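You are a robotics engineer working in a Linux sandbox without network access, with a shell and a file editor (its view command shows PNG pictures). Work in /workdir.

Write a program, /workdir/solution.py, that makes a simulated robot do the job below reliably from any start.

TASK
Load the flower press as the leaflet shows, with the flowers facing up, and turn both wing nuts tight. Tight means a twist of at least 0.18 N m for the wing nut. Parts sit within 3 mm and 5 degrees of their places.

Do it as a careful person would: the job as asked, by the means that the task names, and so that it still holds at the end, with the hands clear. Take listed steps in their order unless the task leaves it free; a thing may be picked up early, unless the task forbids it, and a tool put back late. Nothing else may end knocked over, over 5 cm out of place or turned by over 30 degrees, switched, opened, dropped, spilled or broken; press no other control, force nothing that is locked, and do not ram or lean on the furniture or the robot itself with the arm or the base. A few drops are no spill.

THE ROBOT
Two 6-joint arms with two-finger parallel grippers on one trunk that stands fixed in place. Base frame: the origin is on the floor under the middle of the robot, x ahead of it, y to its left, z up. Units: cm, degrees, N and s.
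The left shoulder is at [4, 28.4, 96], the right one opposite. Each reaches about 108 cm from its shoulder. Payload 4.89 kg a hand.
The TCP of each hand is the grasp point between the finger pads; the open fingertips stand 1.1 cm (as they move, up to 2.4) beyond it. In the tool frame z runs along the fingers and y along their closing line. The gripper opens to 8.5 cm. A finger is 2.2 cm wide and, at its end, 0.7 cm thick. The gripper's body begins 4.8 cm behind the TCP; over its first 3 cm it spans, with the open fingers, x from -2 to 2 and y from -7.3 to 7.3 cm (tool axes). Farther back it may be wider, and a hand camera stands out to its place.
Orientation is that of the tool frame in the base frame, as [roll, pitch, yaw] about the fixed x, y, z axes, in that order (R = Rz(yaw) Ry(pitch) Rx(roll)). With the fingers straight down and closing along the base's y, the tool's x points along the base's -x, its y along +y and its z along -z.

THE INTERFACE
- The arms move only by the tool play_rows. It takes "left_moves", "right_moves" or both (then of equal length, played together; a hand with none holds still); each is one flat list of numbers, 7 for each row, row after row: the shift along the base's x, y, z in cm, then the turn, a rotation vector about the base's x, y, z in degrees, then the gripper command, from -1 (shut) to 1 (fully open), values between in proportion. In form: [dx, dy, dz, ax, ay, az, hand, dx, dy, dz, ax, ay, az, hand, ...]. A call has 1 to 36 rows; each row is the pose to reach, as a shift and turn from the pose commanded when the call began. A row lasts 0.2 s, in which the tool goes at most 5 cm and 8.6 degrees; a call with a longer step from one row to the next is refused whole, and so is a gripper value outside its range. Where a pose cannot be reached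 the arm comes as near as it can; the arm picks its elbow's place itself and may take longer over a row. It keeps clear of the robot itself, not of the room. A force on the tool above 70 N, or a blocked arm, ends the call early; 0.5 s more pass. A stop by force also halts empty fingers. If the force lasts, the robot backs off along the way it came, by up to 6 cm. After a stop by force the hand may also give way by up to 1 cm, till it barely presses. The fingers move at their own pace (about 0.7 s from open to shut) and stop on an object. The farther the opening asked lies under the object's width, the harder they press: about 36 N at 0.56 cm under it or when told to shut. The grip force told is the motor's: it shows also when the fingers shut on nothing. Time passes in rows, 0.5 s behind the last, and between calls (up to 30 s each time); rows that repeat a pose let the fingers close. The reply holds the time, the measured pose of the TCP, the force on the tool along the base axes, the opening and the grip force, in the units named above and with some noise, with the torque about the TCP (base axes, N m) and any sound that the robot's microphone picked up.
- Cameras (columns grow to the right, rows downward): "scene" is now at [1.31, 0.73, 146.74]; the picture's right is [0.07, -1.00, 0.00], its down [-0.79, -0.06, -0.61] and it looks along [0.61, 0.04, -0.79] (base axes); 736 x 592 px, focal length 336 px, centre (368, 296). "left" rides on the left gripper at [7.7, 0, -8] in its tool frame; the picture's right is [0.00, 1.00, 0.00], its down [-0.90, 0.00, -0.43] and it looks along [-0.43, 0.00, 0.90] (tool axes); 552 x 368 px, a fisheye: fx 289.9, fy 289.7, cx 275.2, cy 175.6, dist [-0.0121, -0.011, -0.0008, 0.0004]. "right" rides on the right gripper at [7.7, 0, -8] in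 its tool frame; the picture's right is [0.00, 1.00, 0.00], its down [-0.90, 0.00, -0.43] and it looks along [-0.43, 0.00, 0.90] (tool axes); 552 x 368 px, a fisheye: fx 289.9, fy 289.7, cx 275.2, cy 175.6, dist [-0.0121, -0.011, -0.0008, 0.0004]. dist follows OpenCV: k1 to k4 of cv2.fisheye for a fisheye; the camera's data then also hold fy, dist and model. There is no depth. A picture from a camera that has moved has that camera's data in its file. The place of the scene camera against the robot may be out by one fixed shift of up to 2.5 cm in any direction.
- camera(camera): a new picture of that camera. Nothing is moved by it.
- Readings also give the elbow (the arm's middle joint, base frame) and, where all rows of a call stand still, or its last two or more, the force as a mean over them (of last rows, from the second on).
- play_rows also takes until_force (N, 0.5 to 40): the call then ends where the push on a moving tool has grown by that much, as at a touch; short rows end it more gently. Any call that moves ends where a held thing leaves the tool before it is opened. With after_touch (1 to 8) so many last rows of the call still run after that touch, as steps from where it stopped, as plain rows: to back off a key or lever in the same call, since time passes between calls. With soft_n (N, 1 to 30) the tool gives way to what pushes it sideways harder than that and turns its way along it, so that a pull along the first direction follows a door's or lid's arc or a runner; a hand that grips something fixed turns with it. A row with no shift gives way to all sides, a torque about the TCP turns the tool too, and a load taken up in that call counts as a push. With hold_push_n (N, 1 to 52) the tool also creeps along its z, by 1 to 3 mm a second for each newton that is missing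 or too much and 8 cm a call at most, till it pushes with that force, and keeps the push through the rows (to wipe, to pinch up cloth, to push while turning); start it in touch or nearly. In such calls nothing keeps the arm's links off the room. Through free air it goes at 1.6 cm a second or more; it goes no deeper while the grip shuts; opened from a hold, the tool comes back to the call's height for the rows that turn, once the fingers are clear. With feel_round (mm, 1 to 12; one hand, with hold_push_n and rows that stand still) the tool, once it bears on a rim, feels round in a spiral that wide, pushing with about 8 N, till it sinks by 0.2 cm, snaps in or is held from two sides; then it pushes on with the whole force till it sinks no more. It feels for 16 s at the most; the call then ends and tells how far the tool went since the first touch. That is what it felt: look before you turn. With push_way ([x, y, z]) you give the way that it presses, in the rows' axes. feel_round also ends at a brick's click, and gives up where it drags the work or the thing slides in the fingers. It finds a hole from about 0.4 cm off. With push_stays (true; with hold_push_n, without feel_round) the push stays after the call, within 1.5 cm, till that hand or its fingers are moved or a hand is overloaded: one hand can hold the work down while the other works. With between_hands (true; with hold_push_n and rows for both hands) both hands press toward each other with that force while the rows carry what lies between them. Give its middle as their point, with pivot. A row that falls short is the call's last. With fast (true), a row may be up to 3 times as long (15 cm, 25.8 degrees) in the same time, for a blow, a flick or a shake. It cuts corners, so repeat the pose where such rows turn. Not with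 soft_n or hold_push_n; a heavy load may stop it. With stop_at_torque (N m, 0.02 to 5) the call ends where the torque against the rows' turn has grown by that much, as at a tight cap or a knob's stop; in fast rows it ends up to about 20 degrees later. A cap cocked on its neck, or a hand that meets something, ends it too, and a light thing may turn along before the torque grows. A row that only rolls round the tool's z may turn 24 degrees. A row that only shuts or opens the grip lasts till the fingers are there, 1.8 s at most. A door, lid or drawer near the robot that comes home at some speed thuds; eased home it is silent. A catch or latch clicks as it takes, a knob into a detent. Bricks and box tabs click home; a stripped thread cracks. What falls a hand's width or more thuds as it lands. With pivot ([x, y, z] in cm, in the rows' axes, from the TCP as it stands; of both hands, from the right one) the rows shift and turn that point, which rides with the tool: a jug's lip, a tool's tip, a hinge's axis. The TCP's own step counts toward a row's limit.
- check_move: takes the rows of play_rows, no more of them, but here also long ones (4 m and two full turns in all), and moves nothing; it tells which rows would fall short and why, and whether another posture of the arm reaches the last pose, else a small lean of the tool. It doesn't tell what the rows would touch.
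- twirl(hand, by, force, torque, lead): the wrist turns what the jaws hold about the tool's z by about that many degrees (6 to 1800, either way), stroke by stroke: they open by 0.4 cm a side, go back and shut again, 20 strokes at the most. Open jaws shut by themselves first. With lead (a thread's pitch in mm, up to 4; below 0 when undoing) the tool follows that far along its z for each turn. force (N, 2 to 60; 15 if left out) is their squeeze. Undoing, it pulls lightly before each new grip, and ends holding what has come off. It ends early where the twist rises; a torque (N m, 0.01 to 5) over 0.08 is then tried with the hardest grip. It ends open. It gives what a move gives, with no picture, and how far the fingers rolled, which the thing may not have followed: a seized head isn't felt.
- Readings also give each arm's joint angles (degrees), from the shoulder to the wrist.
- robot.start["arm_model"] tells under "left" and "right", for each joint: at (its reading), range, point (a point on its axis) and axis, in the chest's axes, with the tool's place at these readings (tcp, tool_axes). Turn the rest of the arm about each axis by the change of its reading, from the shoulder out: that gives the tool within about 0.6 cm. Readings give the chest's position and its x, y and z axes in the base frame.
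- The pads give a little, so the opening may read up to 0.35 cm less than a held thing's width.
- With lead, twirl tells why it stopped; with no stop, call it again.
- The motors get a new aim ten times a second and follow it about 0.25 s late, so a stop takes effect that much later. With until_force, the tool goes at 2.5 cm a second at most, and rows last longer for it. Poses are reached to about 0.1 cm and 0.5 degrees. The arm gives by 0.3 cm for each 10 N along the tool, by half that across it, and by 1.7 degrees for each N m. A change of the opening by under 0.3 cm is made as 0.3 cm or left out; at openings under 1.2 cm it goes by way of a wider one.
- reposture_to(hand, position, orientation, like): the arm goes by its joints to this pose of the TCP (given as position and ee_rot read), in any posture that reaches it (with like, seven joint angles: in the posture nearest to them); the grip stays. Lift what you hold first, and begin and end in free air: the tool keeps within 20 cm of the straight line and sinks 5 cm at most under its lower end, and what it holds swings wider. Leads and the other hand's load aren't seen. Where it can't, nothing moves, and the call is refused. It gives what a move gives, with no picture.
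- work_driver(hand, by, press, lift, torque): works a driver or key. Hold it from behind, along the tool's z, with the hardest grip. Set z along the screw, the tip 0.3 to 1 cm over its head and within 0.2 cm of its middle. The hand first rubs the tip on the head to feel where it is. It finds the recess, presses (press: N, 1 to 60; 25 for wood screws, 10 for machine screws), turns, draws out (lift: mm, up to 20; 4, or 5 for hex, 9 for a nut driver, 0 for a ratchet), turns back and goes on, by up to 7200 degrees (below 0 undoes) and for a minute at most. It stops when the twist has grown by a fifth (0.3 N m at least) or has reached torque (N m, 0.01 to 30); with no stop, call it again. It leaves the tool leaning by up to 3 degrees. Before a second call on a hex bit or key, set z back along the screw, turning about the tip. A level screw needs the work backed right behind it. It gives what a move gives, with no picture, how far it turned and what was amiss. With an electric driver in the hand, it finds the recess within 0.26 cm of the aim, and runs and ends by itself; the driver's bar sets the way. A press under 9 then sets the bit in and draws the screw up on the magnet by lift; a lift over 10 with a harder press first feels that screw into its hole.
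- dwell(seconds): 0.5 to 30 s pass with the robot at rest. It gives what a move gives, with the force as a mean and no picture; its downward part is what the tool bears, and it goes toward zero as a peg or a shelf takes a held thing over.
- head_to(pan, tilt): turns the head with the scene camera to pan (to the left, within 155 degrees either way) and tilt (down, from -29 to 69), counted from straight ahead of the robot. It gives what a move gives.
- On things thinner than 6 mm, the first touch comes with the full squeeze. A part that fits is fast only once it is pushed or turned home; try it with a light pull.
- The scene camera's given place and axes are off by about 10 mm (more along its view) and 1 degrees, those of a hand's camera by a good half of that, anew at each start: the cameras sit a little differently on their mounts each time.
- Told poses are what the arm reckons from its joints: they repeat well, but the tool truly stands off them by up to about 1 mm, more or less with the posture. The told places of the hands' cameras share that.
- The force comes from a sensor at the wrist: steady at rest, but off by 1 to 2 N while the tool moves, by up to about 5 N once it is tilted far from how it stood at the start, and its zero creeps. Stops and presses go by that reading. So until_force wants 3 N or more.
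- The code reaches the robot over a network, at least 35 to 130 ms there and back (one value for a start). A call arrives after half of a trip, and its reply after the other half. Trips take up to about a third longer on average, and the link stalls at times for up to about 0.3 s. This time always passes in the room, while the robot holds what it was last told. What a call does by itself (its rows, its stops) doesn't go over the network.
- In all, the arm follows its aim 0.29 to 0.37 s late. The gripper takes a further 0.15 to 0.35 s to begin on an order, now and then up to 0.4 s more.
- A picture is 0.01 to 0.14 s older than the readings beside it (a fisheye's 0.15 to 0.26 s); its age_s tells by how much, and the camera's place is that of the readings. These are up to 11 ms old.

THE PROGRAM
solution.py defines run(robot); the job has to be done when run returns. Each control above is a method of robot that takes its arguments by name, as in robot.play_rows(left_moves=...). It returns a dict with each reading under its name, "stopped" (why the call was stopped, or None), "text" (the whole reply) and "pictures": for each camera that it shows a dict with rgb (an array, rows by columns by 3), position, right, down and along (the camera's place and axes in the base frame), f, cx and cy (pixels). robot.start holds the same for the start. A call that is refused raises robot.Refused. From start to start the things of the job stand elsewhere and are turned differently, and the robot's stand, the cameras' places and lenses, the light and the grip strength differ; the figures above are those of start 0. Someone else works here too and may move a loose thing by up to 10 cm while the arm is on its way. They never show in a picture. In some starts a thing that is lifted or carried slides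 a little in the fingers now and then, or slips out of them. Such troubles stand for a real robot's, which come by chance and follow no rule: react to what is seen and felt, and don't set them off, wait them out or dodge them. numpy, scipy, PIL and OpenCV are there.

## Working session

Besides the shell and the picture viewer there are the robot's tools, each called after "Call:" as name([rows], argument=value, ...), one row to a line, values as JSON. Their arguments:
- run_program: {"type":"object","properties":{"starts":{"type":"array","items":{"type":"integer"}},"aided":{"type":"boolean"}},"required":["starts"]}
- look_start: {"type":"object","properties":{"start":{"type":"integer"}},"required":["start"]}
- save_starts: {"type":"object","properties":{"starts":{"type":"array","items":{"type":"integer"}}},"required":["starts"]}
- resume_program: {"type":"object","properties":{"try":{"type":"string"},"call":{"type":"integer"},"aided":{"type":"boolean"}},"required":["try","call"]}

Start 0 reads:
clock: 0.0
left_position: [51.72, 21.58, 104.02]
left_ee_rot: [180.0, 0.0, 180.0]
left_force: [0.0, 0.0, 0.0]
left_ft_torque: [0.0, 0.0, 0.0]
left_gripper_width: 8.51
left_gripper_force: 0.0
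left_joint angles: [8.5, 0.6, 0.0, 104.6, 105.2, 90.0, 8.6]
left_elbow: [6.3, 41.2, 138.53]
right_position: [57.81, -30.34, 109.85]
right_ee_rot: [-180.0, 0.0, 180.0]
right_force: [0.0, 0.0, 0.0]
right_ft_torque: [0.0, 0.0, 0.0]
right_gripper_width: 8.51
right_gripper_force: 0.1
right_joint angles: [-2.0, 3.3, 0.0, 93.1, 96.4, 90.0, -2.0]
right_elbow: [8.5, -41.39, 138.41]
chest position: [0.01, 0.02, 95.99]
chest axes: [[1.0, 0.0002, 0.0], [-0.0002, 1.0, 0.0], [0.0, 0.0, 1.0]]
head pan, tilt: [4.2, 52.3]
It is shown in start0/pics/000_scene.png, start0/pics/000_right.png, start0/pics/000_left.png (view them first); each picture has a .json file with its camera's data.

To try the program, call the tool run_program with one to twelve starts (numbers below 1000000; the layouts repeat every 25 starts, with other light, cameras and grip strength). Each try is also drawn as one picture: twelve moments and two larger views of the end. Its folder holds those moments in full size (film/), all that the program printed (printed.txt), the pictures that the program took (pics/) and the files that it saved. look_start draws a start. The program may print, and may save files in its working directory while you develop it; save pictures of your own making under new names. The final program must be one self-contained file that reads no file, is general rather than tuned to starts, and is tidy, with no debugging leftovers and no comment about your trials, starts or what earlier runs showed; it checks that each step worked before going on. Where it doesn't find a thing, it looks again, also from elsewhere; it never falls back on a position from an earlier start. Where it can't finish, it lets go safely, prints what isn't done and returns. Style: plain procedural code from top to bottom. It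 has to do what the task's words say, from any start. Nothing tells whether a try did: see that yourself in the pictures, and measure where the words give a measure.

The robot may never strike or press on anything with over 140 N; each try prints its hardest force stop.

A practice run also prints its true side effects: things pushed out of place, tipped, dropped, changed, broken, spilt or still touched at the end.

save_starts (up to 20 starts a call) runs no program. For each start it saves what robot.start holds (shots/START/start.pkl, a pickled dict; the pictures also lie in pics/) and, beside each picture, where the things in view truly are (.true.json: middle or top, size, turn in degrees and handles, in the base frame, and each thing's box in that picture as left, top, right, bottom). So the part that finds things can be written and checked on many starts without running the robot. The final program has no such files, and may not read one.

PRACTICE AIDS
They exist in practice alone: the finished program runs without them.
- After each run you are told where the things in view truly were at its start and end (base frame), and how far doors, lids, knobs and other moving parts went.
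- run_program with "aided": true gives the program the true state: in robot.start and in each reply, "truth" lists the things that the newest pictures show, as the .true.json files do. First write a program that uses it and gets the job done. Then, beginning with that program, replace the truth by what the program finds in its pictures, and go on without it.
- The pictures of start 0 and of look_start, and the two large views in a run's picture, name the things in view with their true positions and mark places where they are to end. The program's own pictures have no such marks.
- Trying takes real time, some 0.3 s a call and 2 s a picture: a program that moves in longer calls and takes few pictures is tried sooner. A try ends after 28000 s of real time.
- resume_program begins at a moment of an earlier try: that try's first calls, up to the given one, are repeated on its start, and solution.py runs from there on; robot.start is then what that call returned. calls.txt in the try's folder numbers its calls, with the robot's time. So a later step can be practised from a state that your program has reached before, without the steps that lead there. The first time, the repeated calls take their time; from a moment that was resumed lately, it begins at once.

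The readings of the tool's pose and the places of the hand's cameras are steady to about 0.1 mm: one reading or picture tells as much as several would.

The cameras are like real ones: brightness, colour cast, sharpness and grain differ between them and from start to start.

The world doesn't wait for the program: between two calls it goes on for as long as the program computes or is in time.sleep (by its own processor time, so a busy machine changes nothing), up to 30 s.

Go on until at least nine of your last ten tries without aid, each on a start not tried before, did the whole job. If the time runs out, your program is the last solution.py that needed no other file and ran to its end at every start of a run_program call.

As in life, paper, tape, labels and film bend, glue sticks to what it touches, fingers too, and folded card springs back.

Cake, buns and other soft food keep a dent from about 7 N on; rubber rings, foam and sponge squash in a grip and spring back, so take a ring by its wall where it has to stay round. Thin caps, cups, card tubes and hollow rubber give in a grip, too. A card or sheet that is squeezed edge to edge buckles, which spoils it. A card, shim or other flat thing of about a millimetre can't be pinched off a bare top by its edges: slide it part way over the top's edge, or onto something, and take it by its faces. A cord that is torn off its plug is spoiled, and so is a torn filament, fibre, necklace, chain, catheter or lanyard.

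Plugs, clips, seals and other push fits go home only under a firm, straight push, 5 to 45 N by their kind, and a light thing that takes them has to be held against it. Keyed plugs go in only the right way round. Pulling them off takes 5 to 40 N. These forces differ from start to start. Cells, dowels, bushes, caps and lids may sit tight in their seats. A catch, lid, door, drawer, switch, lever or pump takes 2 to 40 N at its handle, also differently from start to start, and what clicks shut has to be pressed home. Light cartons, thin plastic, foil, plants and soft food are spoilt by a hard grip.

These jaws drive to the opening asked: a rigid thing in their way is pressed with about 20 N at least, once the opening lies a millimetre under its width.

```bash
cd /workdir; ls -laR . | head -50; cat start0/pics/*.json; nproc; free -g; python3 -c "import cv2,scipy,numpy;print(cv2.__version__,scipy.__version__,numpy.__version__)"; python3 --version; pip list 2>/dev/null
```

```text
.:
total 16
drwxr-xr-x  4 agent agent 4096 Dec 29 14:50 .
drwxr-xr-x 22 root  root  4096 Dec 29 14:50 ..
drwxr-xr-x  2 agent agent 4096 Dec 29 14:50 pics
drwxr-xr-x  3 agent agent 4096 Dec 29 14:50 start0

./pics:
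total 8
drwxr-xr-x 2 agent agent 4096 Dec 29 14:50 .
drwxr-xr-x 4 agent agent 4096 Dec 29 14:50 ..

./start0:
total 12
drwxr-xr-x 3 agent agent 4096 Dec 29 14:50 .
drwxr-xr-x 4 agent agent 4096 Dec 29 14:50 ..
drwxr-xr-x 2 agent agent 4096 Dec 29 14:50 pics

./start0/pics:
total 1392
drwxr-xr-x 2 agent agent   4096 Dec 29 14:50 .
drwxr-xr-x 3 agent agent   4096 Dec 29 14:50 ..
-rw-r--r-- 1 agent agent    272 Jan  1  1970 000_left.json
-rw-r--r-- 1 agent agent 322173 Jan  1  1970 000_left.png
-rw-r--r-- 1 agent agent    266 Jan  1  1970 000_right.json
-rw-r--r-- 1 agent agent 319023 Jan  1  1970 000_right.png
-rw-r--r-- 1 agent agent    191 Jan  1  1970 000_scene.json
-rw-r--r-- 1 agent agent 760967 Jan  1  1970 000_scene.png
{"position": [44.12, 21.64, 111.99], "right": [-0.0008, 1.0, -0.0009], "down": [0.9033, 0.0011, 0.4291], "along": [0.4291, -0.0005, -0.9033], "f": 289.9, "cx": 275.2, "cy": 175.6, "fy": 289.7, "dist": [-0.0121, -0.011, -0.0008, 0.0004], "model": "fisheye", "age_s": 0.189}{"position": [50.19, -30.41, 117.87], "right": [-0.0001, 1.0, 0.0003], "down": [0.903, 0.0, 0.4298], "along": [0.4298, 0.0003, -0.903], "f": 289.9, "cx": 275.2, "cy": 175.6, "fy": 289.7, "dist": [-0.0121, -0.011, -0.0008, 0.0004], "model": "fisheye", "age_s": 0.212}{"position": [1.31, 0.73, 146.74], "right": [0.0736, -0.9973, 0.0], "down": [-0.7889, -0.0582, -0.6118], "along": [0.6101, 0.045, -0.791], "f": 336.0, "cx": 368.0, "cy": 296.0, "age_s": 0.09}2
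               total        used        free      shared  buff/cache   available
Mem:               3           0           3           0           0           3
Swap:              0           0           0
4.12.0 1.16.1 2.3.5
Python 3.13.15
```

View /workdir/start0/pics/000_scene.png

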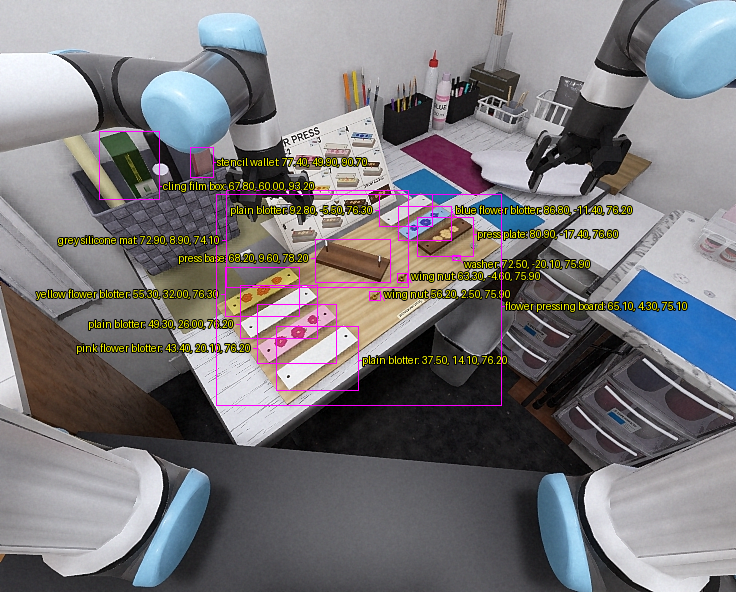

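View /workdir/start0/pics/000_right.png

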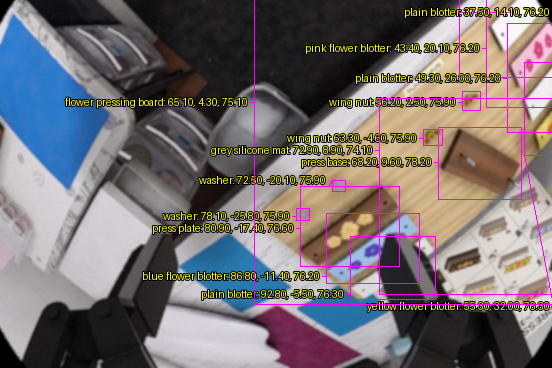

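View /workdir/start0/pics/000_left.png

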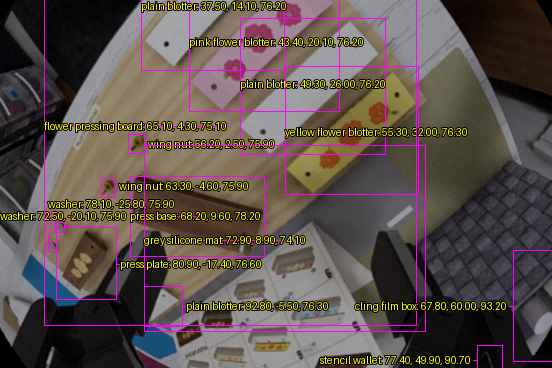

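Call:
save_starts(starts=[0,1,2,3,4,5,6,7,8,9,10,11,12,13,14,15,16,17,18,19])

```text
shots/0: start.pkl, pics/000_scene.true.json, pics/000_right.true.json, pics/000_left.true.json
shots/1: start.pkl, pics/000_scene.true.json, pics/000_right.true.json, pics/000_left.true.json
shots/2: start.pkl, pics/000_scene.true.json, pics/000_right.true.json, pics/000_left.true.json
shots/3: start.pkl, pics/000_scene.true.json, pics/000_right.true.json, pics/000_left.true.json
shots/4: start.pkl, pics/000_scene.true.json, pics/000_right.true.json, pics/000_left.true.json
shots/5: start.pkl, pics/000_scene.true.json, pics/000_right.true.json, pics/000_left.true.json
shots/6: start.pkl, pics/000_scene.true.json, pics/000_right.true.json, pics/000_left.true.json
shots/7: start.pkl, pics/000_scene.true.json, pics/000_right.true.json, pics/000_left.true.json
shots/8: start.pkl, pics/000_scene.true.json, pics/000_right.true.json, pics/000_left.true.json
shots/9: start.pkl, pics/000_scene.true.json, pics/000_right.true.json, pics/000_left.true.json
shots/10: start.pkl, pics/000_scene.true.json, pics/000_right.true.json, pics/000_left.true.json
shots/11: start.pkl, pics/000_scene.true.json, pics/000_right.true.json, pics/000_left.true.json
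shots/12: start.pkl, pics/000_scene.true.json, pics/000_right.true.json, pics/000_left.true.json
shots/13: start.pkl, pics/000_scene.true.json, pics/000_right.true.json, pics/000_left.true.json
shots/14: start.pkl, pics/000_scene.true.json, pics/000_right.true.json, pics/000_left.true.json
shots/15: start.pkl, pics/000_scene.true.json, pics/000_right.true.json, pics/000_left.true.json
shots/16: start.pkl, pics/000_scene.true.json, pics/000_right.true.json, pics/000_left.true.json
shots/17: start.pkl, pics/000_scene.true.json, pics/000_right.true.json, pics/000_left.true.json
shots/18: start.pkl, pics/000_scene.true.json, pics/000_right.true.json, pics/000_left.true.json
shots/19: start.pkl, pics/000_scene.true.json, pics/000_right.true.json, pics/000_left.true.json
```

Call:
look_start(start=1)

```text
clock: 0.0
left_position: [53.34, 17.16, 104.58]
left_ee_rot: [180.0, 0.0, -179.9]
left_force: [0.0, 0.0, 0.0]
left_ft_torque: [0.0, 0.0, 0.0]
left_gripper_width: 8.53
left_gripper_force: 0.0
left_joint angles: [13.2, 5.1, 0.0, 99.0, 104.1, 90.0, 13.2]
left_elbow: [9.51, 40.48, 138.3]
right_position: [68.51, -33.2, 100.93]
right_ee_rot: [-180.0, -0.1, -180.0]
right_force: [0.0, 0.0, 0.0]
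right_ft_torque: [0.0, 0.0, 0.0]
right_gripper_width: 8.53
right_gripper_force: 0.1
right_joint angles: [-4.3, 19.4, 0.0, 86.9, 106.1, 90.0, -4.2]
right_elbow: [20.11, -42.31, 136.1]
chest position: [-0.0, 0.01, 96.0]
chest axes: [[1.0, 0.0002, 0.0], [-0.0002, 1.0, 0.0], [0.0, 0.0, 1.0]]
head pan, tilt: [9.9, 49.9]
pictures: runs/002_start1/pics/000_scene.png, runs/002_start1/pics/000_right.png, runs/002_start1/pics/000_left.png
```

```bash
cd /workdir; ls shots/0 shots/0/pics; cat shots/0/pics/000_scene.true.json; python3 -c "
import pickle
s=pickle.load(open('shots/0/start.pkl','rb'))
for k,v in s.items():
    if k!='pictures': print(k,v)
for k,v in s['pictures'].items(): print(k,{a:b for a,b in v.items() if a!='rgb'})
"
```

```text
shots/0:
pics
start.pkl

shots/0/pics:
000_left.json
000_left.png
000_left.true.json
000_right.json
000_right.png
000_right.true.json
000_scene.json
000_scene.png
000_scene.true.json
{"time_s": 0.0, "things": [{"name": "press base", "centre": [68.2, 9.6, 78.2], "size": [19.8, 8.0, 6.3], "yaw": -107.0, "tilt": 0, "foot_top_z": [75.0, 81.4], "box": [315, 239, 390, 282]}, {"name": "pink flower blotter", "centre": [43.4, 20.1, 76.2], "size": [19.0, 5.4, 0.4], "yaw": -45.0, "tilt": 0, "foot_top_z": [76.0, 76.4], "box": [257, 304, 336, 363]}, {"name": "plain blotter", "centre": [49.3, 26.0, 76.2], "size": [19.0, 5.4, 0.4], "yaw": -45.0, "tilt": 0, "foot_top_z": [76.0, 76.4], "box": [240, 285, 317, 338]}, {"name": "blue flower blotter", "centre": [86.8, -11.4, 76.2], "size": [19.0, 5.4, 0.4], "yaw": -45.0, "tilt": 0, "foot_top_z": [76.0, 76.4], "box": [398, 206, 451, 240]}, {"name": "plain blotter", "centre": [37.5, 14.1, 76.2], "size": [19.0, 5.4, 0.4], "yaw": -45.0, "tilt": 0, "foot_top_z": [76.0, 76.4], "box": [276, 326, 358, 390]}, {"name":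 "yellow flower blotter", "centre": [55.3, 32.0, 76.3], "size": [19.0, 5.4, 0.4], "yaw": -45.0, "tilt": 0, "foot_top_z": [76.1, 76.5], "box": [225, 267, 299, 316]}, {"name": "plain blotter", "centre": [92.8, -5.5, 76.3], "size": [19.0, 5.4, 0.4], "yaw": -45.0, "tilt": 0, "foot_top_z": [76.1, 76.5], "box": [379, 194, 432, 226]}, {"name": "press plate", "centre": [80.9, -17.4, 76.6], "size": [19.0, 5.4, 1.2], "yaw": -45.0, "tilt": 0, "foot_top_z": [76.0, 77.2], "box": [417, 217, 473, 256]}, {"name": "washer", "centre": [72.5, -20.1, 75.9], "size": [2.2, 2.2, 0.2], "yaw": -45.0, "tilt": 0, "foot_top_z": [75.8, 76.0], "box": [452, 255, 460, 260]}, {"name": "washer", "centre": [78.1, -25.8, 75.9], "size": [2.2, 2.2, 0.2], "yaw": -45.0, "tilt": 0, "foot_top_z": [75.8, 76.0]}, {"name": "wing nut", "centre": [56.2, 2.5, 75.9], "size": [3.6, 1.5, 1.9], "yaw": -45.0, "tilt": 0, "foot_top_z": [75.0, 76.9], "box": [369, 291, 380, 300]}, {"name": "wing nut", "centre": [63.3, -4.6, 75.9], "size": [3.6, 1.5, 1.9], "yaw": -45.0, "tilt": 0, "foot_top_z": [75.0, 76.9], "box": [397, 273, 407, 282]}, {"name": "flower pressing board", "centre": [65.1, 4.3, 75.1], "size": [76.0, 34.0, 2.0], "yaw": -45.0, "tilt": 0, "foot_top_z": [74.0, 76.2], "box": [216, 194, 501, 405]}, {"name": "grey silicone mat", "centre": [72.9, 8.9, 74.1], "size": [47.3, 61.5, 0.1], "yaw": -135.0, "tilt": 0, "foot_top_z": [73.9, 74.2], "box": [226, 190, 408, 287]}, {"name": "stencil wallet", "centre": [77.4, 49.9, 90.7], "size": [0.6, 4.4, 37.0], "yaw": -135.0, "tilt": 29, "foot_top_z": [74.5, 107.0], "box": [190, 147, 213, 177]}, {"name": "cling film box", "centre": [67.8, 60.0, 93.2], "size": [5.0, 5.0, 38.5], "yaw": -135.0, "tilt": 22, "foot_top_z": [74.5, 112.0], "box": [99, 131, 159, 199]}]}stopped None
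text clock: 0.0
left_position: [51.72, 21.58, 104.02]
left_ee_rot: [180.0, 0.0, 180.0]
left_force: [0.0, 0.0, 0.0]
left_ft_torque: [0.0, 0.0, 0.0]
left_gripper_width: 8.51
left_gripper_force: 0.0
left_joint angles: [8.5, 0.6, 0.0, 104.6, 105.2, 90.0, 8.6]
left_elbow: [6.3, 41.2, 138.53]
right_position: [57.81, -30.34, 109.85]
right_ee_rot: [-180.0, 0.0, 180.0]
right_force: [0.0, 0.0, 0.0]
right_ft_torque: [0.0, 0.0, 0.0]
right_gripper_width: 8.51
right_gripper_force: 0.1
right_joint angles: [-2.0, 3.3, 0.0, 93.1, 96.4, 90.0, -2.0]
right_elbow: [8.5, -41.39, 138.41]
chest position: [0.01, 0.02, 95.99]
chest axes: [[1.0, 0.0002, 0.0], [-0.0002, 1.0, 0.0], [0.0, 0.0, 1.0]]
head pan, tilt: [4.2, 52.3]
clock 0.0
left_position [51.72, 21.58, 104.02]
left_ee_rot [180.0, 0.0, 180.0]
left_force [0.0, 0.0, 0.0]
left_ft_torque [0.0, 0.0, 0.0]
left_gripper_width 8.51
left_gripper_force 0.0
left_joint angles [8.5, 0.6, 0.0, 104.6, 105.2, 90.0, 8.6]
left_elbow [6.3, 41.2, 138.53]
right_position [57.81, -30.34, 109.85]
right_ee_rot [-180.0, 0.0, 180.0]
right_force [0.0, 0.0, 0.0]
right_ft_torque [0.0, 0.0, 0.0]
right_gripper_width 8.51
right_gripper_force 0.1
right_joint angles [-2.0, 3.3, 0.0, 93.1, 96.4, 90.0, -2.0]
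right_elbow [8.5, -41.39, 138.41]
chest position [0.01, 0.02, 95.99]
chest axes [[1.0, 0.0002, 0.0], [-0.0002, 1.0, 0.0], [0.0, 0.0, 1.0]]
head pan, tilt [4.2, 52.3]
arm_model {'left': {'at': [8.53, 0.57, 0.0, 104.62, 105.16, 89.96, 8.55], 'range': [[-170.0, 170.0], [-95.0, 112.0], [0.0, 0.0], [2.0, 164.0], [-66.0, 273.0], [-170.0, 170.0], [-175.0, 175.0]], 'point': [[6.0, 42.0, 0.0], [3.95, 28.35, 0.0], [3.95, 28.35, 0.0], [6.31, 41.24, 42.5], [43.73, 35.63, 32.23], [41.84, 23.07, 32.23], [51.73, 21.58, 22.22]], 'axis': [[0.0, 0.0, -1.0], [0.1483, 0.9889, 0.0], [0.0, 0.0, 0.0], [0.1483, 0.9889, 0.0], [-0.1483, -0.9889, 0.0], [0.9889, -0.1483, -0.0006], [0.0007, 0.0006, 1.0]], 'slides': [False, False, False, False, False, False, False], 'tcp': [51.72, 21.58, 8.02], 'tool_axes': [[-1.0, -0.0004, 0.0007], [-0.0004, 1.0, -0.0006], [-0.0007, -0.0006, -1.0]]}, 'right': {'at': [-1.96, 3.27, 0.0, 93.14, 96.41, 89.98, -1.97], 'range': [[-170.0, 170.0], [-95.0, 112.0], [0.0, 0.0], [2.0, 164.0], [-66.0, 273.0], [-170.0, 170.0], [-175.0, 175.0]], 'point': [[6.0, -42.0, 0.0], [6.47, -28.21, 0.0], [6.47, -28.21, 0.0], [8.44, -41.38, 42.43], [47.38, -42.71, 38.06], [47.81, -30.02, 38.06], [57.8, -30.36, 28.06]], 'axis': [[0.0, 0.0, 1.0], [0.0342, 0.9994, 0.0], [0.0, 0.0, 0.0], [0.0342, 0.9994, 0.0], [-0.0342, -0.9994, 0.0], [-0.9994, 0.0342, 0.0], [0.0, 0.0004, -1.0]], 'slides': [False, False, False, False, False, False, False], 'tcp': [57.8, -30.35, 13.85], 'tool_axes': [[-1.0, -0.0002, 0.0], [-0.0002, 1.0, 0.0004], [0.0, 0.0004, -1.0]]}}
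scene {'position': array([  1.31,   0.73, 146.74]), 'right': array([ 0.0736, -0.9973,  0.    ]), 'down': array([-0.7889, -0.0582, -0.6118]), 'along': array([ 0.6101,  0.045 , -0.791 ]), 'f': 336.0, 'cx': 368.0, 'cy': 296.0, 'age_s': 0.09}
right {'position': array([ 50.19, -30.41, 117.87]), 'right': array([-1.e-04,  1.e+00,  3.e-04]), 'down': array([0.903 , 0.    , 0.4298]), 'along': array([ 4.298e-01,  3.000e-04, -9.030e-01]), 'f': 289.9, 'cx': 275.2, 'cy': 175.6, 'fy': 289.7, 'dist': array([-0.0121, -0.011 , -0.0008,  0.0004]), 'model': 'fisheye', 'age_s': 0.212}
left {'position': array([ 44.12,  21.64, 111.99]), 'right': array([-8.e-04,  1.e+00, -9.e-04]), 'down': array([0.9033, 0.0011, 0.4291]), 'along': array([ 4.291e-01, -5.000e-04, -9.033e-01]), 'f': 289.9, 'cx': 275.2, 'cy': 175.6, 'fy': 289.7, 'dist': array([-0.0121, -0.011 , -0.0008,  0.0004]), 'model': 'fisheye', 'age_s': 0.189}
```

View /workdir/runs/002_start1/pics/000_scene.png

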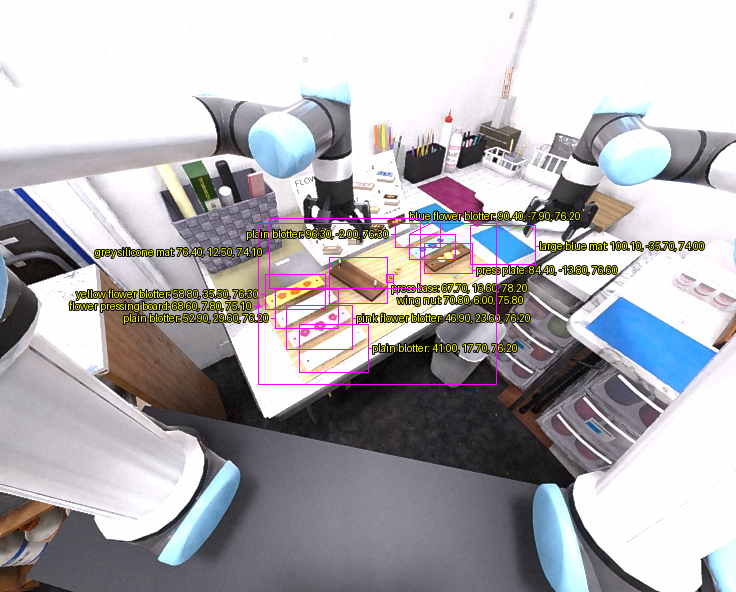

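Call:
save_starts(starts=[20,21,22,23,24,25,26,27,28,29])

```text
shots/20: start.pkl, pics/000_scene.true.json, pics/000_right.true.json, pics/000_left.true.json
shots/21: start.pkl, pics/000_scene.true.json, pics/000_right.true.json, pics/000_left.true.json
shots/22: start.pkl, pics/000_scene.true.json, pics/000_right.true.json, pics/000_left.true.json
shots/23: start.pkl, pics/000_scene.true.json, pics/000_right.true.json, pics/000_left.true.json
shots/24: start.pkl, pics/000_scene.true.json, pics/000_right.true.json, pics/000_left.true.json
shots/25: start.pkl, pics/000_scene.true.json, pics/000_right.true.json, pics/000_left.true.json
shots/26: start.pkl, pics/000_scene.true.json, pics/000_right.true.json, pics/000_left.true.json
shots/27: start.pkl, pics/000_scene.true.json, pics/000_right.true.json, pics/000_left.true.json
shots/28: start.pkl, pics/000_scene.true.json, pics/000_right.true.json, pics/000_left.true.json
shots/29: start.pkl, pics/000_scene.true.json, pics/000_right.true.json, pics/000_left.true.json
```

```bash
cd /workdir; cat > tab.py <<'E'
import json,glob,pickle,numpy as np,sys
for s in range(30):
    th={}
    for c in ['scene','left','right']:
        for t in json.load(open(f'shots/{s}/pics/000_{c}.true.json'))['things']:
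            th[(t['name'],tuple(t['centre']))]=t
    st=pickle.load(open(f'shots/{s}/start.pkl','rb'))
    b=[t for t in th.values() if t['name']=='flower pressing board'][0]
    a=np.radians(b['yaw']);R=np.array([[np.cos(a),np.sin(a)],[-np.sin(a),np.cos(a)]])
    print('==',s,'board',b['centre'],b['size'],b['yaw'],'L',st['left_position'],'R',st['right_position'],'f',st['pictures']['scene']['f'],st['pictures']['scene']['rgb'].shape,st['pictures']['left']['f'],st['pictures']['left']['rgb'].shape)
    for t in sorted(th.values(),key=lambda t:t['name']):
        if any(k in t['name'] for k in ['press ','blotter','washer','nut','leaf']):
            p=R@(np.array(t['centre'][:2])-b['centre'][:2])
            print('   ',t['name'].ljust(24),t['centre'],np.round(p,1),round((t['yaw']-b['yaw']+180)%360-180),t['size'],t['foot_top_z'],t['tilt'])
E
python3 tab.py | head -130
```

```text
== 0 board [65.1, 4.3, 75.1] [76.0, 34.0, 2.0] -45.0 L [51.72, 21.58, 104.02] R [57.81, -30.34, 109.85] f 336.0 (592, 736, 3) 289.9 (368, 552, 3)
    blue flower blotter      [86.8, -11.4, 76.2] [26.4  4.2] 0 [19.0, 5.4, 0.4] [76.0, 76.4] 0
    pink flower blotter      [43.4, 20.1, 76.2] [-26.5  -4.2] 0 [19.0, 5.4, 0.4] [76.0, 76.4] 0
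    plain blotter            [49.3, 26.0, 76.2] [-26.5   4.2] 0 [19.0, 5.4, 0.4] [76.0, 76.4] 0
    plain blotter            [37.5, 14.1, 76.2] [-26.4 -12.6] 0 [19.0, 5.4, 0.4] [76.0, 76.4] 0
    plain blotter            [92.8, -5.5, 76.3] [26.5 12.7] 0 [19.0, 5.4, 0.4] [76.1, 76.5] 0
    press base               [68.2, 9.6, 78.2] [-1.6  5.9] -62 [19.8, 8.0, 6.3] [75.0, 81.4] 0
    press plate              [80.9, -17.4, 76.6] [26.5 -4.2] 0 [19.0, 5.4, 1.2] [76.0, 77.2] 0
    washer                   [72.5, -20.1, 75.9] [ 22.5 -12. ] 0 [2.2, 2.2, 0.2] [75.8, 76.0] 0
    washer                   [78.1, -25.8, 75.9] [ 30.5 -12.1] 0 [2.2, 2.2, 0.2] [75.8, 76.0] 0
    wing nut                 [56.2, 2.5, 75.9] [-5.  -7.6] 0 [3.6, 1.5, 1.9] [75.0, 76.9] 0
    wing nut                 [63.3, -4.6, 75.9] [ 5.  -7.6] 0 [3.6, 1.5, 1.9] [75.0, 76.9] 0
    yellow flower blotter    [55.3, 32.0, 76.3] [-26.5  12.7] 0 [19.0, 5.4, 0.4] [76.1, 76.5] 0
== 1 board [68.6, 7.8, 75.1] [76.0, 34.0, 2.0] -45.0 L [53.34, 17.16, 104.58] R [68.51, -33.2, 100.93] f 279.1 (592, 736, 3) 289.9 (368, 552, 3)
    blue flower blotter      [90.4, -7.9, 76.2] [26.5  4.3] 0 [19.0, 5.4, 0.4] [76.0, 76.4] 0
    pink flower blotter      [46.9, 23.6, 76.2] [-26.5  -4.2] 0 [19.0, 5.4, 0.4] [76.0, 76.4] 0
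    plain blotter            [52.9, 29.6, 76.2] [-26.5   4.3] 0 [19.0, 5.4, 0.4] [76.0, 76.4] 0
    plain blotter            [41.0, 17.7, 76.2] [-26.5 -12.5] 0 [19.0, 5.4, 0.4] [76.0, 76.4] 0
    plain blotter            [96.3, -2.0, 76.3] [26.5 12.7] 0 [19.0, 5.4, 0.4] [76.1, 76.5] 0
    press base               [67.7, 16.6, 78.2] [-6.9  5.6] -76 [19.8, 8.0, 6.3] [75.0, 81.4] 0
    press plate              [84.4, -13.8, 76.6] [26.4 -4.1] 0 [19.0, 5.4, 1.2] [76.0, 77.2] 0
    washer                   [76.0, -16.6, 75.9] [ 22.5 -12. ] 0 [2.2, 2.2, 0.2] [75.8, 76.0] 0
    washer                   [81.7, -22.3, 75.9] [ 30.5 -12. ] 0 [2.2, 2.2, 0.2] [75.8, 76.0] 0
    wing nut                 [74.4, 3.6, 75.8] [7.1 1.1] 32 [3.6, 1.5, 1.9] [75.0, 76.5] 90
    wing nut                 [70.8, 6.0, 75.8] [2.8 0.3] -112 [3.6, 1.5, 1.9] [75.0, 76.5] 90
    yellow flower blotter    [58.8, 35.5, 76.3] [-26.5  12.7] 0 [19.0, 5.4, 0.4] [76.1, 76.5] 0
== 2 board [68.6, 0.7, 75.1] [76.0, 34.0, 2.0] -45.0 L [63.05, 17.94, 104.01] R [69.17, -34.74, 100.28] f 280.8 (592, 736, 3) 289.9 (368, 552, 3)
    blue flower blotter      [90.4, -15.0, 76.2] [26.5  4.3] 0 [19.0, 5.4, 0.4] [76.0, 76.4] 0
    flower press leaflet     [95.1, 15.9, 87.4] [ 8.  29.5] 0 [42.0, 19.3, 26.5] [74.2, 100.7] 0
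    pink flower blotter      [46.9, 16.6, 76.2] [-26.6  -4.1] 0 [19.0, 5.4, 0.4] [76.0, 76.4] 0
    plain blotter            [52.9, 22.5, 76.2] [-26.5   4.3] 0 [19.0, 5.4, 0.4] [76.0, 76.4] 0
    plain blotter            [41.0, 10.6, 76.2] [-26.5 -12.5] 0 [19.0, 5.4, 0.4] [76.0, 76.4] 0
    plain blotter            [96.3, -9.0, 76.3] [26.4 12.7] 0 [19.0, 5.4, 0.4] [76.1, 76.5] 0
    press base               [79.2, 0.9, 78.2] [7.4 7.6] -114 [19.8, 8.0, 6.3] [75.0, 81.4] 0
    press plate              [84.4, -20.9, 76.6] [26.4 -4.1] 0 [19.0, 5.4, 1.2] [76.0, 77.2] 0
    washer                   [76.0, -23.7, 75.9] [ 22.5 -12. ] 0 [2.2, 2.2, 0.2] [75.8, 76.0] 0
    washer                   [81.7, -29.3, 75.9] [ 30.5 -12. ] 0 [2.2, 2.2, 0.2] [75.8, 76.0] 0
    wing nut                 [62.2, 5.1, 75.8] [-7.6 -1.4] 14 [3.6, 1.5, 1.9] [75.0, 76.5] 90
    wing nut                 [64.8, -5.3, 75.7] [ 1.6 -6.9] -15 [3.6, 1.5, 1.9] [75.0, 76.5] 90
    yellow flower blotter    [58.8, 28.4, 76.3] [-26.5  12.7] 0 [19.0, 5.4, 0.4] [76.1, 76.5] 0
== 3 board [68.6, -6.4, 75.1] [76.0, 34.0, 2.0] -45.0 L [55.38, 8.95, 103.8] R [61.25, -42.38, 109.65] f 372.2 (592, 736, 3) 289.9 (368, 552, 3)
    blue flower blotter      [90.4, -22.1, 76.2] [26.5  4.3] 0 [19.0, 5.4, 0.4] [76.0, 76.4] 0
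    flower press leaflet     [95.1, 8.8, 87.4] [ 8.  29.5] 0 [42.0, 19.3, 26.5] [74.2, 100.7] 0
    pink flower blotter      [47.0, 9.5, 76.2] [-26.5  -4. ] 0 [19.0, 5.4, 0.4] [76.0, 76.4] 0
    plain blotter            [52.9, 15.4, 76.2] [-26.5   4.3] 0 [19.0, 5.4, 0.4] [76.0, 76.4] 0
    plain blotter            [41.0, 3.5, 76.2] [-26.5 -12.5] 0 [19.0, 5.4, 0.4] [76.0, 76.4] 0
    plain blotter            [96.3, -16.1, 76.3] [26.4 12.7] 0 [19.0, 5.4, 0.4] [76.1, 76.5] 0
    press base               [69.1, 2.7, 78.2] [-6.1  6.8] -68 [19.8, 8.0, 6.3] [75.0, 81.4] 0
    press plate              [84.4, -28.0, 76.6] [26.4 -4.1] 0 [19.0, 5.4, 1.2] [76.0, 77.2] 0
    washer                   [76.0, -30.8, 75.9] [ 22.5 -12. ] 0 [2.2, 2.2, 0.2] [75.8, 76.0] 0
    washer                   [81.7, -36.4, 75.9] [ 30.5 -12. ] 0 [2.2, 2.2, 0.2] [75.8, 76.0] 0
    wing nut                 [75.1, -7.5, 75.8] [5.4 3.8] 120 [3.6, 1.5, 1.9] [75.0, 76.5] 90
    wing nut                 [72.6, -14.6, 75.8] [ 8.6 -3. ] 136 [3.6, 1.5, 1.9] [75.0, 76.5] 90
    yellow flower blotter    [58.8, 21.4, 76.3] [-26.6  12.7] 0 [19.0, 5.4, 0.4] [76.1, 76.5] 0
== 4 board [65.1, 11.3, 75.1] [76.0, 34.0, 2.0] -45.0 L [52.7, 19.12, 102.84] R [55.36, -25.46, 109.66] f 371.2 (592, 736, 3) 289.9 (368, 552, 3)
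    blue flower blotter      [86.8, -4.4, 76.2] [26.4  4.2] 0 [19.0, 5.4, 0.4] [76.0, 76.4] 0
    flower press leaflet     [91.6, 26.5, 87.4] [ 8.  29.5] 0 [42.0, 19.3, 26.5] [74.2, 100.7] 0
    pink flower blotter      [43.4, 27.2, 76.2] [-26.6  -4.1] 0 [19.0, 5.4, 0.4] [76.0, 76.4] 0
    plain blotter            [49.4, 33.1, 76.2] [-26.5   4.3] 0 [19.0, 5.4, 0.4] [76.0, 76.4] 0
    plain blotter            [37.5, 21.2, 76.2] [-26.5 -12.5] 0 [19.0, 5.4, 0.4] [76.0, 76.4] 0
    plain blotter            [92.8, 1.6, 76.3] [26.4 12.7] 0 [19.0, 5.4, 0.4] [76.1, 76.5] 0
    press base               [68.6, 14.8, 78.2] [0.  4.9] 0 [19.8, 8.0, 6.3] [75.0, 81.3] 0
    press plate              [80.9, -10.3, 76.6] [26.4 -4.1] 0 [19.0, 5.4, 1.2] [76.0, 77.2] 0
    washer                   [72.5, -13.1, 75.9] [ 22.5 -12. ] 0 [2.2, 2.2, 0.2] [75.8, 76.0] 0
    washer                   [78.1, -18.7, 75.9] [ 30.4 -12. ] 0 [2.2, 2.2, 0.2] [75.8, 76.0] 0
    wing nut                 [67.7, 0.3, 75.7] [ 9.6 -5.9] -135 [3.6, 1.5, 1.9] [75.0, 76.5] 90
    wing nut                 [63.1, 10.7, 75.8] [-1.  -1.8] -3 [3.6, 1.5, 1.9] [75.0, 76.5] 90
    yellow flower blotter    [55.3, 39.0, 76.3] [-26.5  12.7] 0 [19.0, 5.4, 0.4] [76.1, 76.5] 0
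== 5 board [65.1, 18.4, 75.1] [76.0, 34.0, 2.0] -45.0 L [48.41, 28.37, 109.35] R [60.31, -18.8, 108.38] f 279.3 (592, 736, 3) 289.9 (368, 552, 3)
    blue flower blotter      [86.8, 2.7, 76.2] [26.4  4.2] 0 [19.0, 5.4, 0.4] [76.0, 76.4] 0
    pink flower blotter      [43.4, 34.2, 76.2] [-26.5  -4.2] 0 [19.0, 5.4, 0.4] [76.0, 76.4] 0
    plain blotter            [49.4, 40.2, 76.2] [-26.5   4.3] 0 [19.0, 5.4, 0.4] [76.0, 76.4] 0
    plain blotter            [37.5, 28.3, 76.2] [-26.5 -12.5] 0 [19.0, 5.4, 0.4] [76.0, 76.4] 0
    plain blotter            [92.8, 8.6, 76.3] [26.5 12.7] 0 [19.0, 5.4, 0.4] [76.1, 76.5] 0
    press base               [67.7, 27.8, 78.2] [-4.8  8.5] -10 [19.8, 8.0, 6.3] [75.0, 81.3] 0
    press plate              [80.9, -3.3, 76.6] [26.5 -4.2] 0 [19.0, 5.4, 1.2] [76.0, 77.2] 0
    washer                   [72.5, -6.0, 75.9] [ 22.5 -12. ] 0 [2.2, 2.2, 0.2] [75.8, 76.0] 0
    washer                   [78.1, -11.7, 75.9] [ 30.5 -12.1] 0 [2.2, 2.2, 0.2] [75.8, 76.0] 0
    wing nut                 [54.0, 18.5, 75.7] [-7.9 -7.8] 64 [3.6, 1.5, 1.9] [75.0, 76.5] 90
    wing nut                 [63.5, 15.8, 75.8] [ 0.7 -3. ] -126 [3.6, 1.5, 1.9] [75.0, 76.5] 90
    yellow flower blotter    [55.3, 46.1, 76.3] [-26.5  12.7] 0 [19.0, 5.4, 0.4] [76.1, 76.5] 0
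== 6 board [68.6, 7.8, 75.1] [76.0, 34.0, 2.0] -45.0 L [59.82, 25.41, 103.2] R [54.06, -26.29, 102.45] f 345.5 (592, 736, 3) 289.9 (368, 552, 3)
    blue flower blotter      [90.4, -7.9, 76.2] [26.5  4.3] 0 [19.0, 5.4, 0.4] [76.0, 76.4] 0
    flower press leaflet     [95.1, 23.0, 87.4] [ 8.  29.5] 0 [42.0, 19.3, 26.5] [74.2, 100.7] 0
    pink flower blotter      [47.0, 23.6, 76.2] [-26.4  -4.1] 0 [19.0, 5.4, 0.4] [76.0, 76.4] 0
    plain blotter            [52.9, 29.6, 76.2] [-26.5   4.3] 0 [19.0, 5.4, 0.4] [76.0, 76.4] 0
    plain blotter            [41.0, 17.7, 76.2] [-26.5 -12.5] 0 [19.0, 5.4, 0.4] [76.0, 76.4] 0
    plain blotter            [96.3, -2.0, 76.3] [26.5 12.7] 0 [19.0, 5.4, 0.4] [76.1, 76.5] 0
    press base               [76.7, 13.6, 78.2] [1.6 9.8] -164 [19.8, 8.0, 6.3] [75.0, 81.4] 0
    press plate              [84.4, -13.9, 76.6] [26.5 -4.2] 0 [19.0, 5.4, 1.2] [76.0, 77.2] 0
    washer                   [76.0, -16.6, 75.9] [ 22.5 -12. ] 0 [2.2, 2.2, 0.2] [75.8, 76.0] 0
    washer                   [81.7, -22.3, 75.9] [ 30.5 -12. ] 0 [2.2, 2.2, 0.2] [75.8, 76.0] 0
    wing nut                 [63.4, 3.7, 75.7] [-0.8 -6.6] 119 [3.6, 1.5, 1.9] [75.0, 76.5] 90
    wing nut                 [62.4, 8.9, 75.8] [-5.2 -3.6] -23 [3.6, 1.5, 1.9] [75.0, 76.5] 90
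    yellow flower blotter    [58.8, 35.5, 76.3] [-26.5  12.7] 0 [19.0, 5.4, 0.4] [76.1, 76.5] 0
== 7 board [65.0, 11.3, 75.1] [76.0, 34.0, 2.0] -45.0 L [62.22, 23.26, 106.59] R [64.51, -21.66, 99.41] f 331.7 (592, 736, 3) 289.9 (368, 552, 3)
    blue flower blotter      [86.8, -4.4, 76.2] [26.5  4.3] 0 [19.0, 5.4, 0.4] [76.0, 76.4] 0
    flower press leaflet     [91.5, 26.5, 87.4] [ 8.  29.5] 0 [42.0, 19.3, 26.5] [74.2, 100.7] 0
    pink flower blotter      [43.4, 27.2, 76.2] [-26.5  -4. ] 0 [19.0, 5.4, 0.4] [76.0, 76.4] 0
    plain blotter            [49.3, 33.1, 76.2] [-26.5   4.3] 0 [19.0, 5.4, 0.4] [76.0, 76.4] 0
    plain blotter            [37.5, 21.2, 76.2] [-26.4 -12.4] 0 [19.0, 5.4, 0.4] [76.0, 76.4] 0
    plain blotter            [92.8, 1.6, 76.3] [26.5 12.8] 0 [19.0, 5.4, 0.4] [76.1, 76.5] 0
    press base               [72.6, 15.1, 78.2] [2.7 8.1] -11 [19.8, 8.0, 6.3] [75.0, 81.3] 0
    press plate              [80.9, -10.3, 76.6] [26.5 -4. ] 0 [19.0, 5.4, 1.2] [76.0, 77.2] 0
    washer                   [72.5, -13.1, 75.9] [ 22.6 -12. ] 0 [2.2, 2.2, 0.2] [75.8, 76.0] 0
    washer                   [78.1, -18.7, 75.9] [ 30.5 -12. ] 0 [2.2, 2.2, 0.2] [75.8, 76.0] 0
    wing nut                 [68.2, 3.3, 75.8] [ 7.9 -3.4] 40 [3.6, 1.5, 1.9] [75.0, 76.5] 90
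    wing nut                 [59.7, 6.8, 75.7] [-0.6 -6.9] 15 [3.6, 1.5, 1.9] [75.0, 76.5] 90
    yellow flower blotter    [55.3, 39.0, 76.3] [-26.4  12.7] 0 [19.0, 5.4, 0.4] [76.1, 76.5] 0
== 8 board [68.6, 0.7, 75.1] [76.0, 34.0, 2.0] -45.0 L [61.87, 19.64, 106.74] R [67.11, -30.6, 99.9] f 312.2 (592, 736, 3) 289.9 (368, 552, 3)
    blue flower blotter      [90.4, -15.0, 76.2] [26.5  4.3] 0 [19.0, 5.4, 0.4] [76.0, 76.4] 0
    pink flower blotter      [46.9, 16.6, 76.2] [-26.6  -4.1] 0 [19.0, 5.4, 0.4] [76.0, 76.4] 0
    plain blotter            [52.9, 22.5, 76.2] [-26.5   4.3] 0 [19.0, 5.4, 0.4] [76.0, 76.4] 0
    plain blotter            [41.0, 10.6, 76.2] [-26.5 -12.5] 0 [19.0, 5.4, 0.4] [76.0, 76.4] 0
    plain blotter            [96.3, -9.0, 76.3] [26.4 12.7] 0 [19.0, 5.4, 0.4] [76.1, 76.5] 0
    press base               [72.1, 4.2, 78.2] [0.  4.9] 0 [19.8, 8.0, 6.3] [75.0, 81.3] 0
    press plate              [84.4, -20.9, 76.6] [26.4 -4.1] 0 [19.0, 5.4, 1.2] [76.0, 77.2] 0
    washer                   [76.0, -23.7, 75.9] [ 22.5 -12. ] 0 [2.2, 2.2, 0.2] [75.8, 76.0] 0
    washer                   [81.7, -29.3, 75.9] [ 30.5 -12. ] 0 [2.2, 2.2, 0.2] [75.8, 76.0] 0
    wing nut                 [66.5, -5.3, 75.7] [ 2.8 -5.7] 72 [3.6, 1.5, 1.9] [75.0, 76.5] 90
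    wing nut                 [63.7, 1.2, 75.8] [-3.8 -3.1] -61 [3.6, 1.5, 1.9] [75.0, 76.5] 90
    yellow flower blotter    [58.8, 28.4, 76.3] [-26.5  12.7] 0 [19.0, 5.4, 0.4] [76.1, 76.5] 0
== 9 board [54.0, -33.0, 75.1] [76.0, 34.0, 2.0] -90.0 L [55.45, -8.25, 100.94] R [51.69, -60.77, 108.32] f 322.2 (592, 736, 3) 289.9 (368, 552, 3)
    blue flower blotter      [58.3, -59.5, 76.2] [26.5  4.3] 0 [19.0, 5.4, 0.4] [76.0, 76.4] 0
    pink flower blotter      [49.9, -6.5, 76.2] [-26.5  -4.1] 0 [19.0, 5.4, 0.4] [76.0, 76.4] 0
    plain blotter            [58.3, -6.5, 76.2] [-26.5   4.3] 0 [19.0, 5.4, 0.4] [76.0, 76.4] 0
    plain blotter            [41.5, -6.5, 76.2] [-26.5 -12.5] 0 [19.0, 5.4, 0.4] [76.0, 76.4] 0
    plain blotter            [66.7, -59.5, 76.3] [26.5 12.7] 0 [19.0, 5.4, 0.4] [76.1, 76.5] 0
    press base               [59.7, -27.0, 78.2] [-6.   5.7] 58 [19.8, 8.0, 6.3] [75.0, 81.4] 0
    press plate              [49.9, -59.5, 76.6] [26.5 -4.1] 0 [19.0, 5.4, 1.2] [76.0, 77.2] 0Traceback (most recent call last):
  File "/workdir/tab.py", line 8, in <module>
    b=[t for t in th.values() if t['name']=='flower pressing board'][0]
      ~~~~~~~~~~~~~~~~~~~~~~~~~~~~~~~~~~~~~~~~~~~~~~~~~~~~~~~~~~~~~~^^^
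IndexError: list index out of range
```

```bash
cd /workdir; cat > tab.py <<'E'
import json,glob,pickle,numpy as np,sys
for s in range(30):
    th={}
    for c in ['scene','left','right']:
        for t in json.load(open(f'shots/{s}/pics/000_{c}.true.json'))['things']:
            th[(t['name'],tuple(t['centre']))]=t
    st=pickle.load(open(f'shots/{s}/start.pkl','rb'))
    b=[t for t in th.values() if t['name']=='flower pressing board']
    if not b:
        print(s,'no board',[(t['name'],t['centre'],t['yaw']) for t in th.values()]); continue
    b=b[0]
    a=np.radians(b['yaw']);R=np.array([[np.cos(a),np.sin(a)],[-np.sin(a),np.cos(a)]])
    o=f"{s} B{b['centre'][:2]} {b['yaw']} f{st['pictures']['scene']['f']:.0f} "
    for t in sorted(th.values(),key=lambda t:t['name']):
        if any(k in t['name'] for k in ['press b','press p','flower b','nut','leaf']):
            p=R@(np.array(t['centre'][:2])-b['centre'][:2])
            o+=f"{t['name'].replace('flower ','').replace('press ','')[:4]}({p[0]:.0f},{p[1]:.0f}"+(f",{round((t['yaw']-b['yaw']+180)%360-180)}" if 'blot' not in t['name'] else '')+(f",t{t['tilt']}" if t['tilt'] else '')+") "
    print(o)
E
python3 tab.py
python3 -c "
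import cv2,numpy as np
ims=[cv2.resize(cv2.imread(f'shots/{s}/pics/000_scene.png'),(368,296),interpolation=cv2.INTER_AREA) for s in range(25)]
cv2.imwrite('m.png',np.vstack([np.hstack(ims[i*5:i*5+5]) for i in range(5)]))
"
```

```text
0 B[65.1, 4.3] -45.0 f336 blue(26,4) pink(-27,-4) base(-2,6,-62) plat(27,-4,0) wing(-5,-8,0) wing(5,-8,0) yell(-27,13) 
1 B[68.6, 7.8] -45.0 f279 blue(27,4) pink(-27,-4) base(-7,6,-76) plat(26,-4,0) wing(7,1,32,t90) wing(3,0,-112,t90) yell(-27,13) 
2 B[68.6, 0.7] -45.0 f281 blue(27,4) leaf(8,29,0) pink(-27,-4) base(7,8,-114) plat(26,-4,0) wing(-8,-1,14,t90) wing(2,-7,-15,t90) yell(-27,13) 
3 B[68.6, -6.4] -45.0 f372 blue(27,4) leaf(8,29,0) pink(-27,-4) base(-6,7,-68) plat(26,-4,0) wing(5,4,120,t90) wing(9,-3,136,t90) yell(-27,13) 
4 B[65.1, 11.3] -45.0 f371 blue(26,4) leaf(8,29,0) pink(-27,-4) base(0,5,0) plat(26,-4,0) wing(10,-6,-135,t90) wing(-1,-2,-3,t90) yell(-27,13) 
5 B[65.1, 18.4] -45.0 f279 blue(26,4) pink(-27,-4) base(-5,8,-10) plat(27,-4,0) wing(-8,-8,64,t90) wing(1,-3,-126,t90) yell(-27,13) 
6 B[68.6, 7.8] -45.0 f346 blue(27,4) leaf(8,29,0) pink(-26,-4) base(2,10,-164) plat(27,-4,0) wing(-1,-7,119,t90) wing(-5,-4,-23,t90) yell(-27,13) 
7 B[65.0, 11.3] -45.0 f332 blue(27,4) leaf(8,29,0) pink(-27,-4) base(3,8,-11) plat(27,-4,0) wing(8,-3,40,t90) wing(-1,-7,15,t90) yell(-26,13) 
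8 B[68.6, 0.7] -45.0 f312 blue(27,4) pink(-27,-4) base(0,5,0) plat(26,-4,0) wing(3,-6,72,t90) wing(-4,-3,-61,t90) yell(-27,13) 
9 B[54.0, -33.0] -90.0 f322 blue(26,4) pink(-26,-4) base(-6,6,58) plat(26,-4,0) wing(-7,-8,-18,t90) wing(8,-6,63,t90) yell(-26,13) 
10 B[72.1, -2.8] -45.0 f305 blue(27,4) pink(-26,-4) base(0,5,0) plat(27,-4,0) wing(-6,-2,-177,t90) wing(3,-3,166,t90) yell(-26,13) 
11 B[68.6, 21.9] -45.0 f373 blue(27,4) leaf(8,29,0) pink(-27,-4) base(0,5,0) plat(26,-4,0) wing(2,-7,28,t90) wing(2,-2,90,t90) yell(-27,13) 
12 B[65.1, 4.2] -45.0 f380 blue(26,4) leaf(8,29,0) pink(-27,-4) base(-3,9,25) plat(26,-4,0) wing(9,-3,-44,t90) wing(-5,-2,36,t90) yell(-27,13) 
13 B[68.6, 0.7] -45.0 f296 blue(27,4) leaf(8,29,0) pink(-27,-4) base(5,5,146) plat(26,-4,0) wing(6,-6,-14,t90) wing(0,-9,-27,t90) yell(-27,13) 
14 B[54.0, -33.0] -90.0 f328 blue(26,4) leaf(8,30,0) pink(-26,-4) base(0,12,-1) plat(26,-4,0) wing(9,2,-81,t90) wing(-5,2,-28,t90) yell(-26,13) 
15 B[65.1, 4.2] -45.0 f355 blue(26,4) leaf(8,29,0) pink(-27,-4) base(-7,7,102) plat(26,-4,0) wing(4,-3,104,t90) wing(8,-8,-54,t90) yell(-27,13) 
16 B[49.0, -38.0] -90.0 f284 blue(26,4) leaf(8,30,0) pink(-26,-4) base(-5,6,76) plat(26,-4,0) wing(5,2,-73,t90) wing(7,-5,-38,t90) yell(-26,13) 
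17 B[44.0, -38.0] -90.0 f340 blue(26,4) leaf(8,30,0) pink(-26,-4) base(-4,6,126) plat(26,-4,0) wing(-5,-8,0) wing(8,-2,129,t90) yell(-26,13) 
18 no board [('press base', [49.0, -38.0, 78.2], -90.0), ('pink flower blotter', [39.9, -11.5, 76.2], -90.0), ('plain blotter', [48.3, -11.5, 76.2], -90.0), ('blue flower blotter', [48.3, -64.5, 76.2], -90.0), ('plain blotter', [31.5, -11.5, 76.2], -90.0), ('yellow flower blotter', [56.7, -11.5, 76.3], -90.0), ('plain blotter', [56.7, -64.5, 76.3], -90.0), ('press plate', [39.9, -64.5, 76.6], -90.0), ('washer', [32.0, -60.5, 75.9], -90.0), ('washer', [32.0, -68.5, 75.9], -90.0), ('wing nut', [35.8, -39.1, 75.7], -2.0), ('wing nut', [40.5, -33.6, 75.8], 28.0), ('flower press leaflet', [73.5, -46.0, 87.4], -90.0), ('cling film box', [85.4, -0.5, 93.2], -180.0), ('stencil wallet', [85.0, -14.5, 90.7], -180.0), ('baking paper roll', [86.5, -5.5, 88.8], -180.0)]
19 B[44.0, -33.0] -90.0 f287 blue(26,4) pink(-26,-4) base(6,8,-128) plat(26,-4,0) wing(-2,-8,-87,t90) wing(-7,-2,45,t90) yell(-26,13) 
20 no board [('press base', [68.6, 7.8, 78.2], -45.0), ('pink flower blotter', [43.4, 20.1, 76.2], -45.0), ('plain blotter', [49.3, 26.0, 76.2], -45.0), ('blue flower blotter', [86.8, -11.4, 76.2], -45.0), ('plain blotter', [37.5, 14.2, 76.2], -45.0), ('yellow flower blotter', [55.3, 32.0, 76.3], -45.0), ('plain blotter', [92.8, -5.5, 76.3], -45.0), ('press plate', [80.9, -17.4, 76.6], -45.0), ('washer', [72.5, -20.1, 75.9], -45.0), ('washer', [78.1, -25.8, 75.9], -45.0), ('wing nut', [56.2, 2.5, 75.9], -45.0), ('wing nut', [61.9, 0.1, 75.7], 136.0), ('stencil wallet', [77.4, 49.9, 90.7], -135.0), ('grey silicone mat', [72.9, 8.9, 74.1], -135.0), ('baking paper roll', [72.1, 57.3, 88.8], -135.0), ('cling film box', [67.8, 60.0, 93.2], -135.0)]
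21 B[68.6, 0.7] -45.0 f373 blue(27,4) pink(-27,-4) base(-11,5,-92) plat(26,-4,0) wing(6,-4,44,t90) wing(-1,-1,-73,t90) yell(-27,13) 
22 B[72.1, -2.8] -45.0 f310 blue(27,4) pink(-26,-4) base(4,10,169) plat(27,-4,0) wing(7,-3,-53,t90) wing(-6,1,176,t90) yell(-26,13) 
23 B[54.0, -33.0] -90.0 f348 blue(26,4) pink(-26,-4) base(0,5,0) plat(26,-4,0) wing(3,-5,-20,t90) wing(-2,-1,19,t90) yell(-26,13) 
24 B[68.6, 7.8] -45.0 f292 blue(27,4) leaf(8,29,0) pink(-26,-4) base(-5,4,-6) plat(27,-4,0) wing(-6,-5,-47,t90) wing(1,-8,48,t90) yell(-27,13) 
25 B[65.1, 4.3] -45.0 f381 blue(26,4) leaf(8,29,0) pink(-27,-4) base(-2,6,-62) plat(27,-4,0) wing(-5,-8,0) wing(5,-8,0) yell(-27,13) 
26 B[68.6, 7.8] -45.0 f281 blue(27,4) pink(-26,-4) base(-7,6,-76) plat(27,-4,0) wing(7,1,32,t90) wing(3,0,-112,t90) yell(-27,13) 
27 B[68.6, 0.7] -45.0 f348 blue(27,4) pink(-27,-4) base(7,8,-114) plat(26,-4,0) wing(-8,-1,14,t90) wing(2,-7,-15,t90) yell(-27,13) 
28 B[68.6, -6.4] -45.0 f358 blue(26,4) pink(-27,-4) base(-6,7,-68) plat(26,-4,0) wing(5,4,120,t90) wing(9,-3,136,t90) yell(-27,13) 
29 B[65.1, 11.3] -45.0 f299 blue(26,4) leaf(8,29,0) pink(-27,-4) base(0,5,0) plat(26,-4,0) wing(10,-6,-135,t90) wing(-1,-2,-3,t90) yell(-27,13) 
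```

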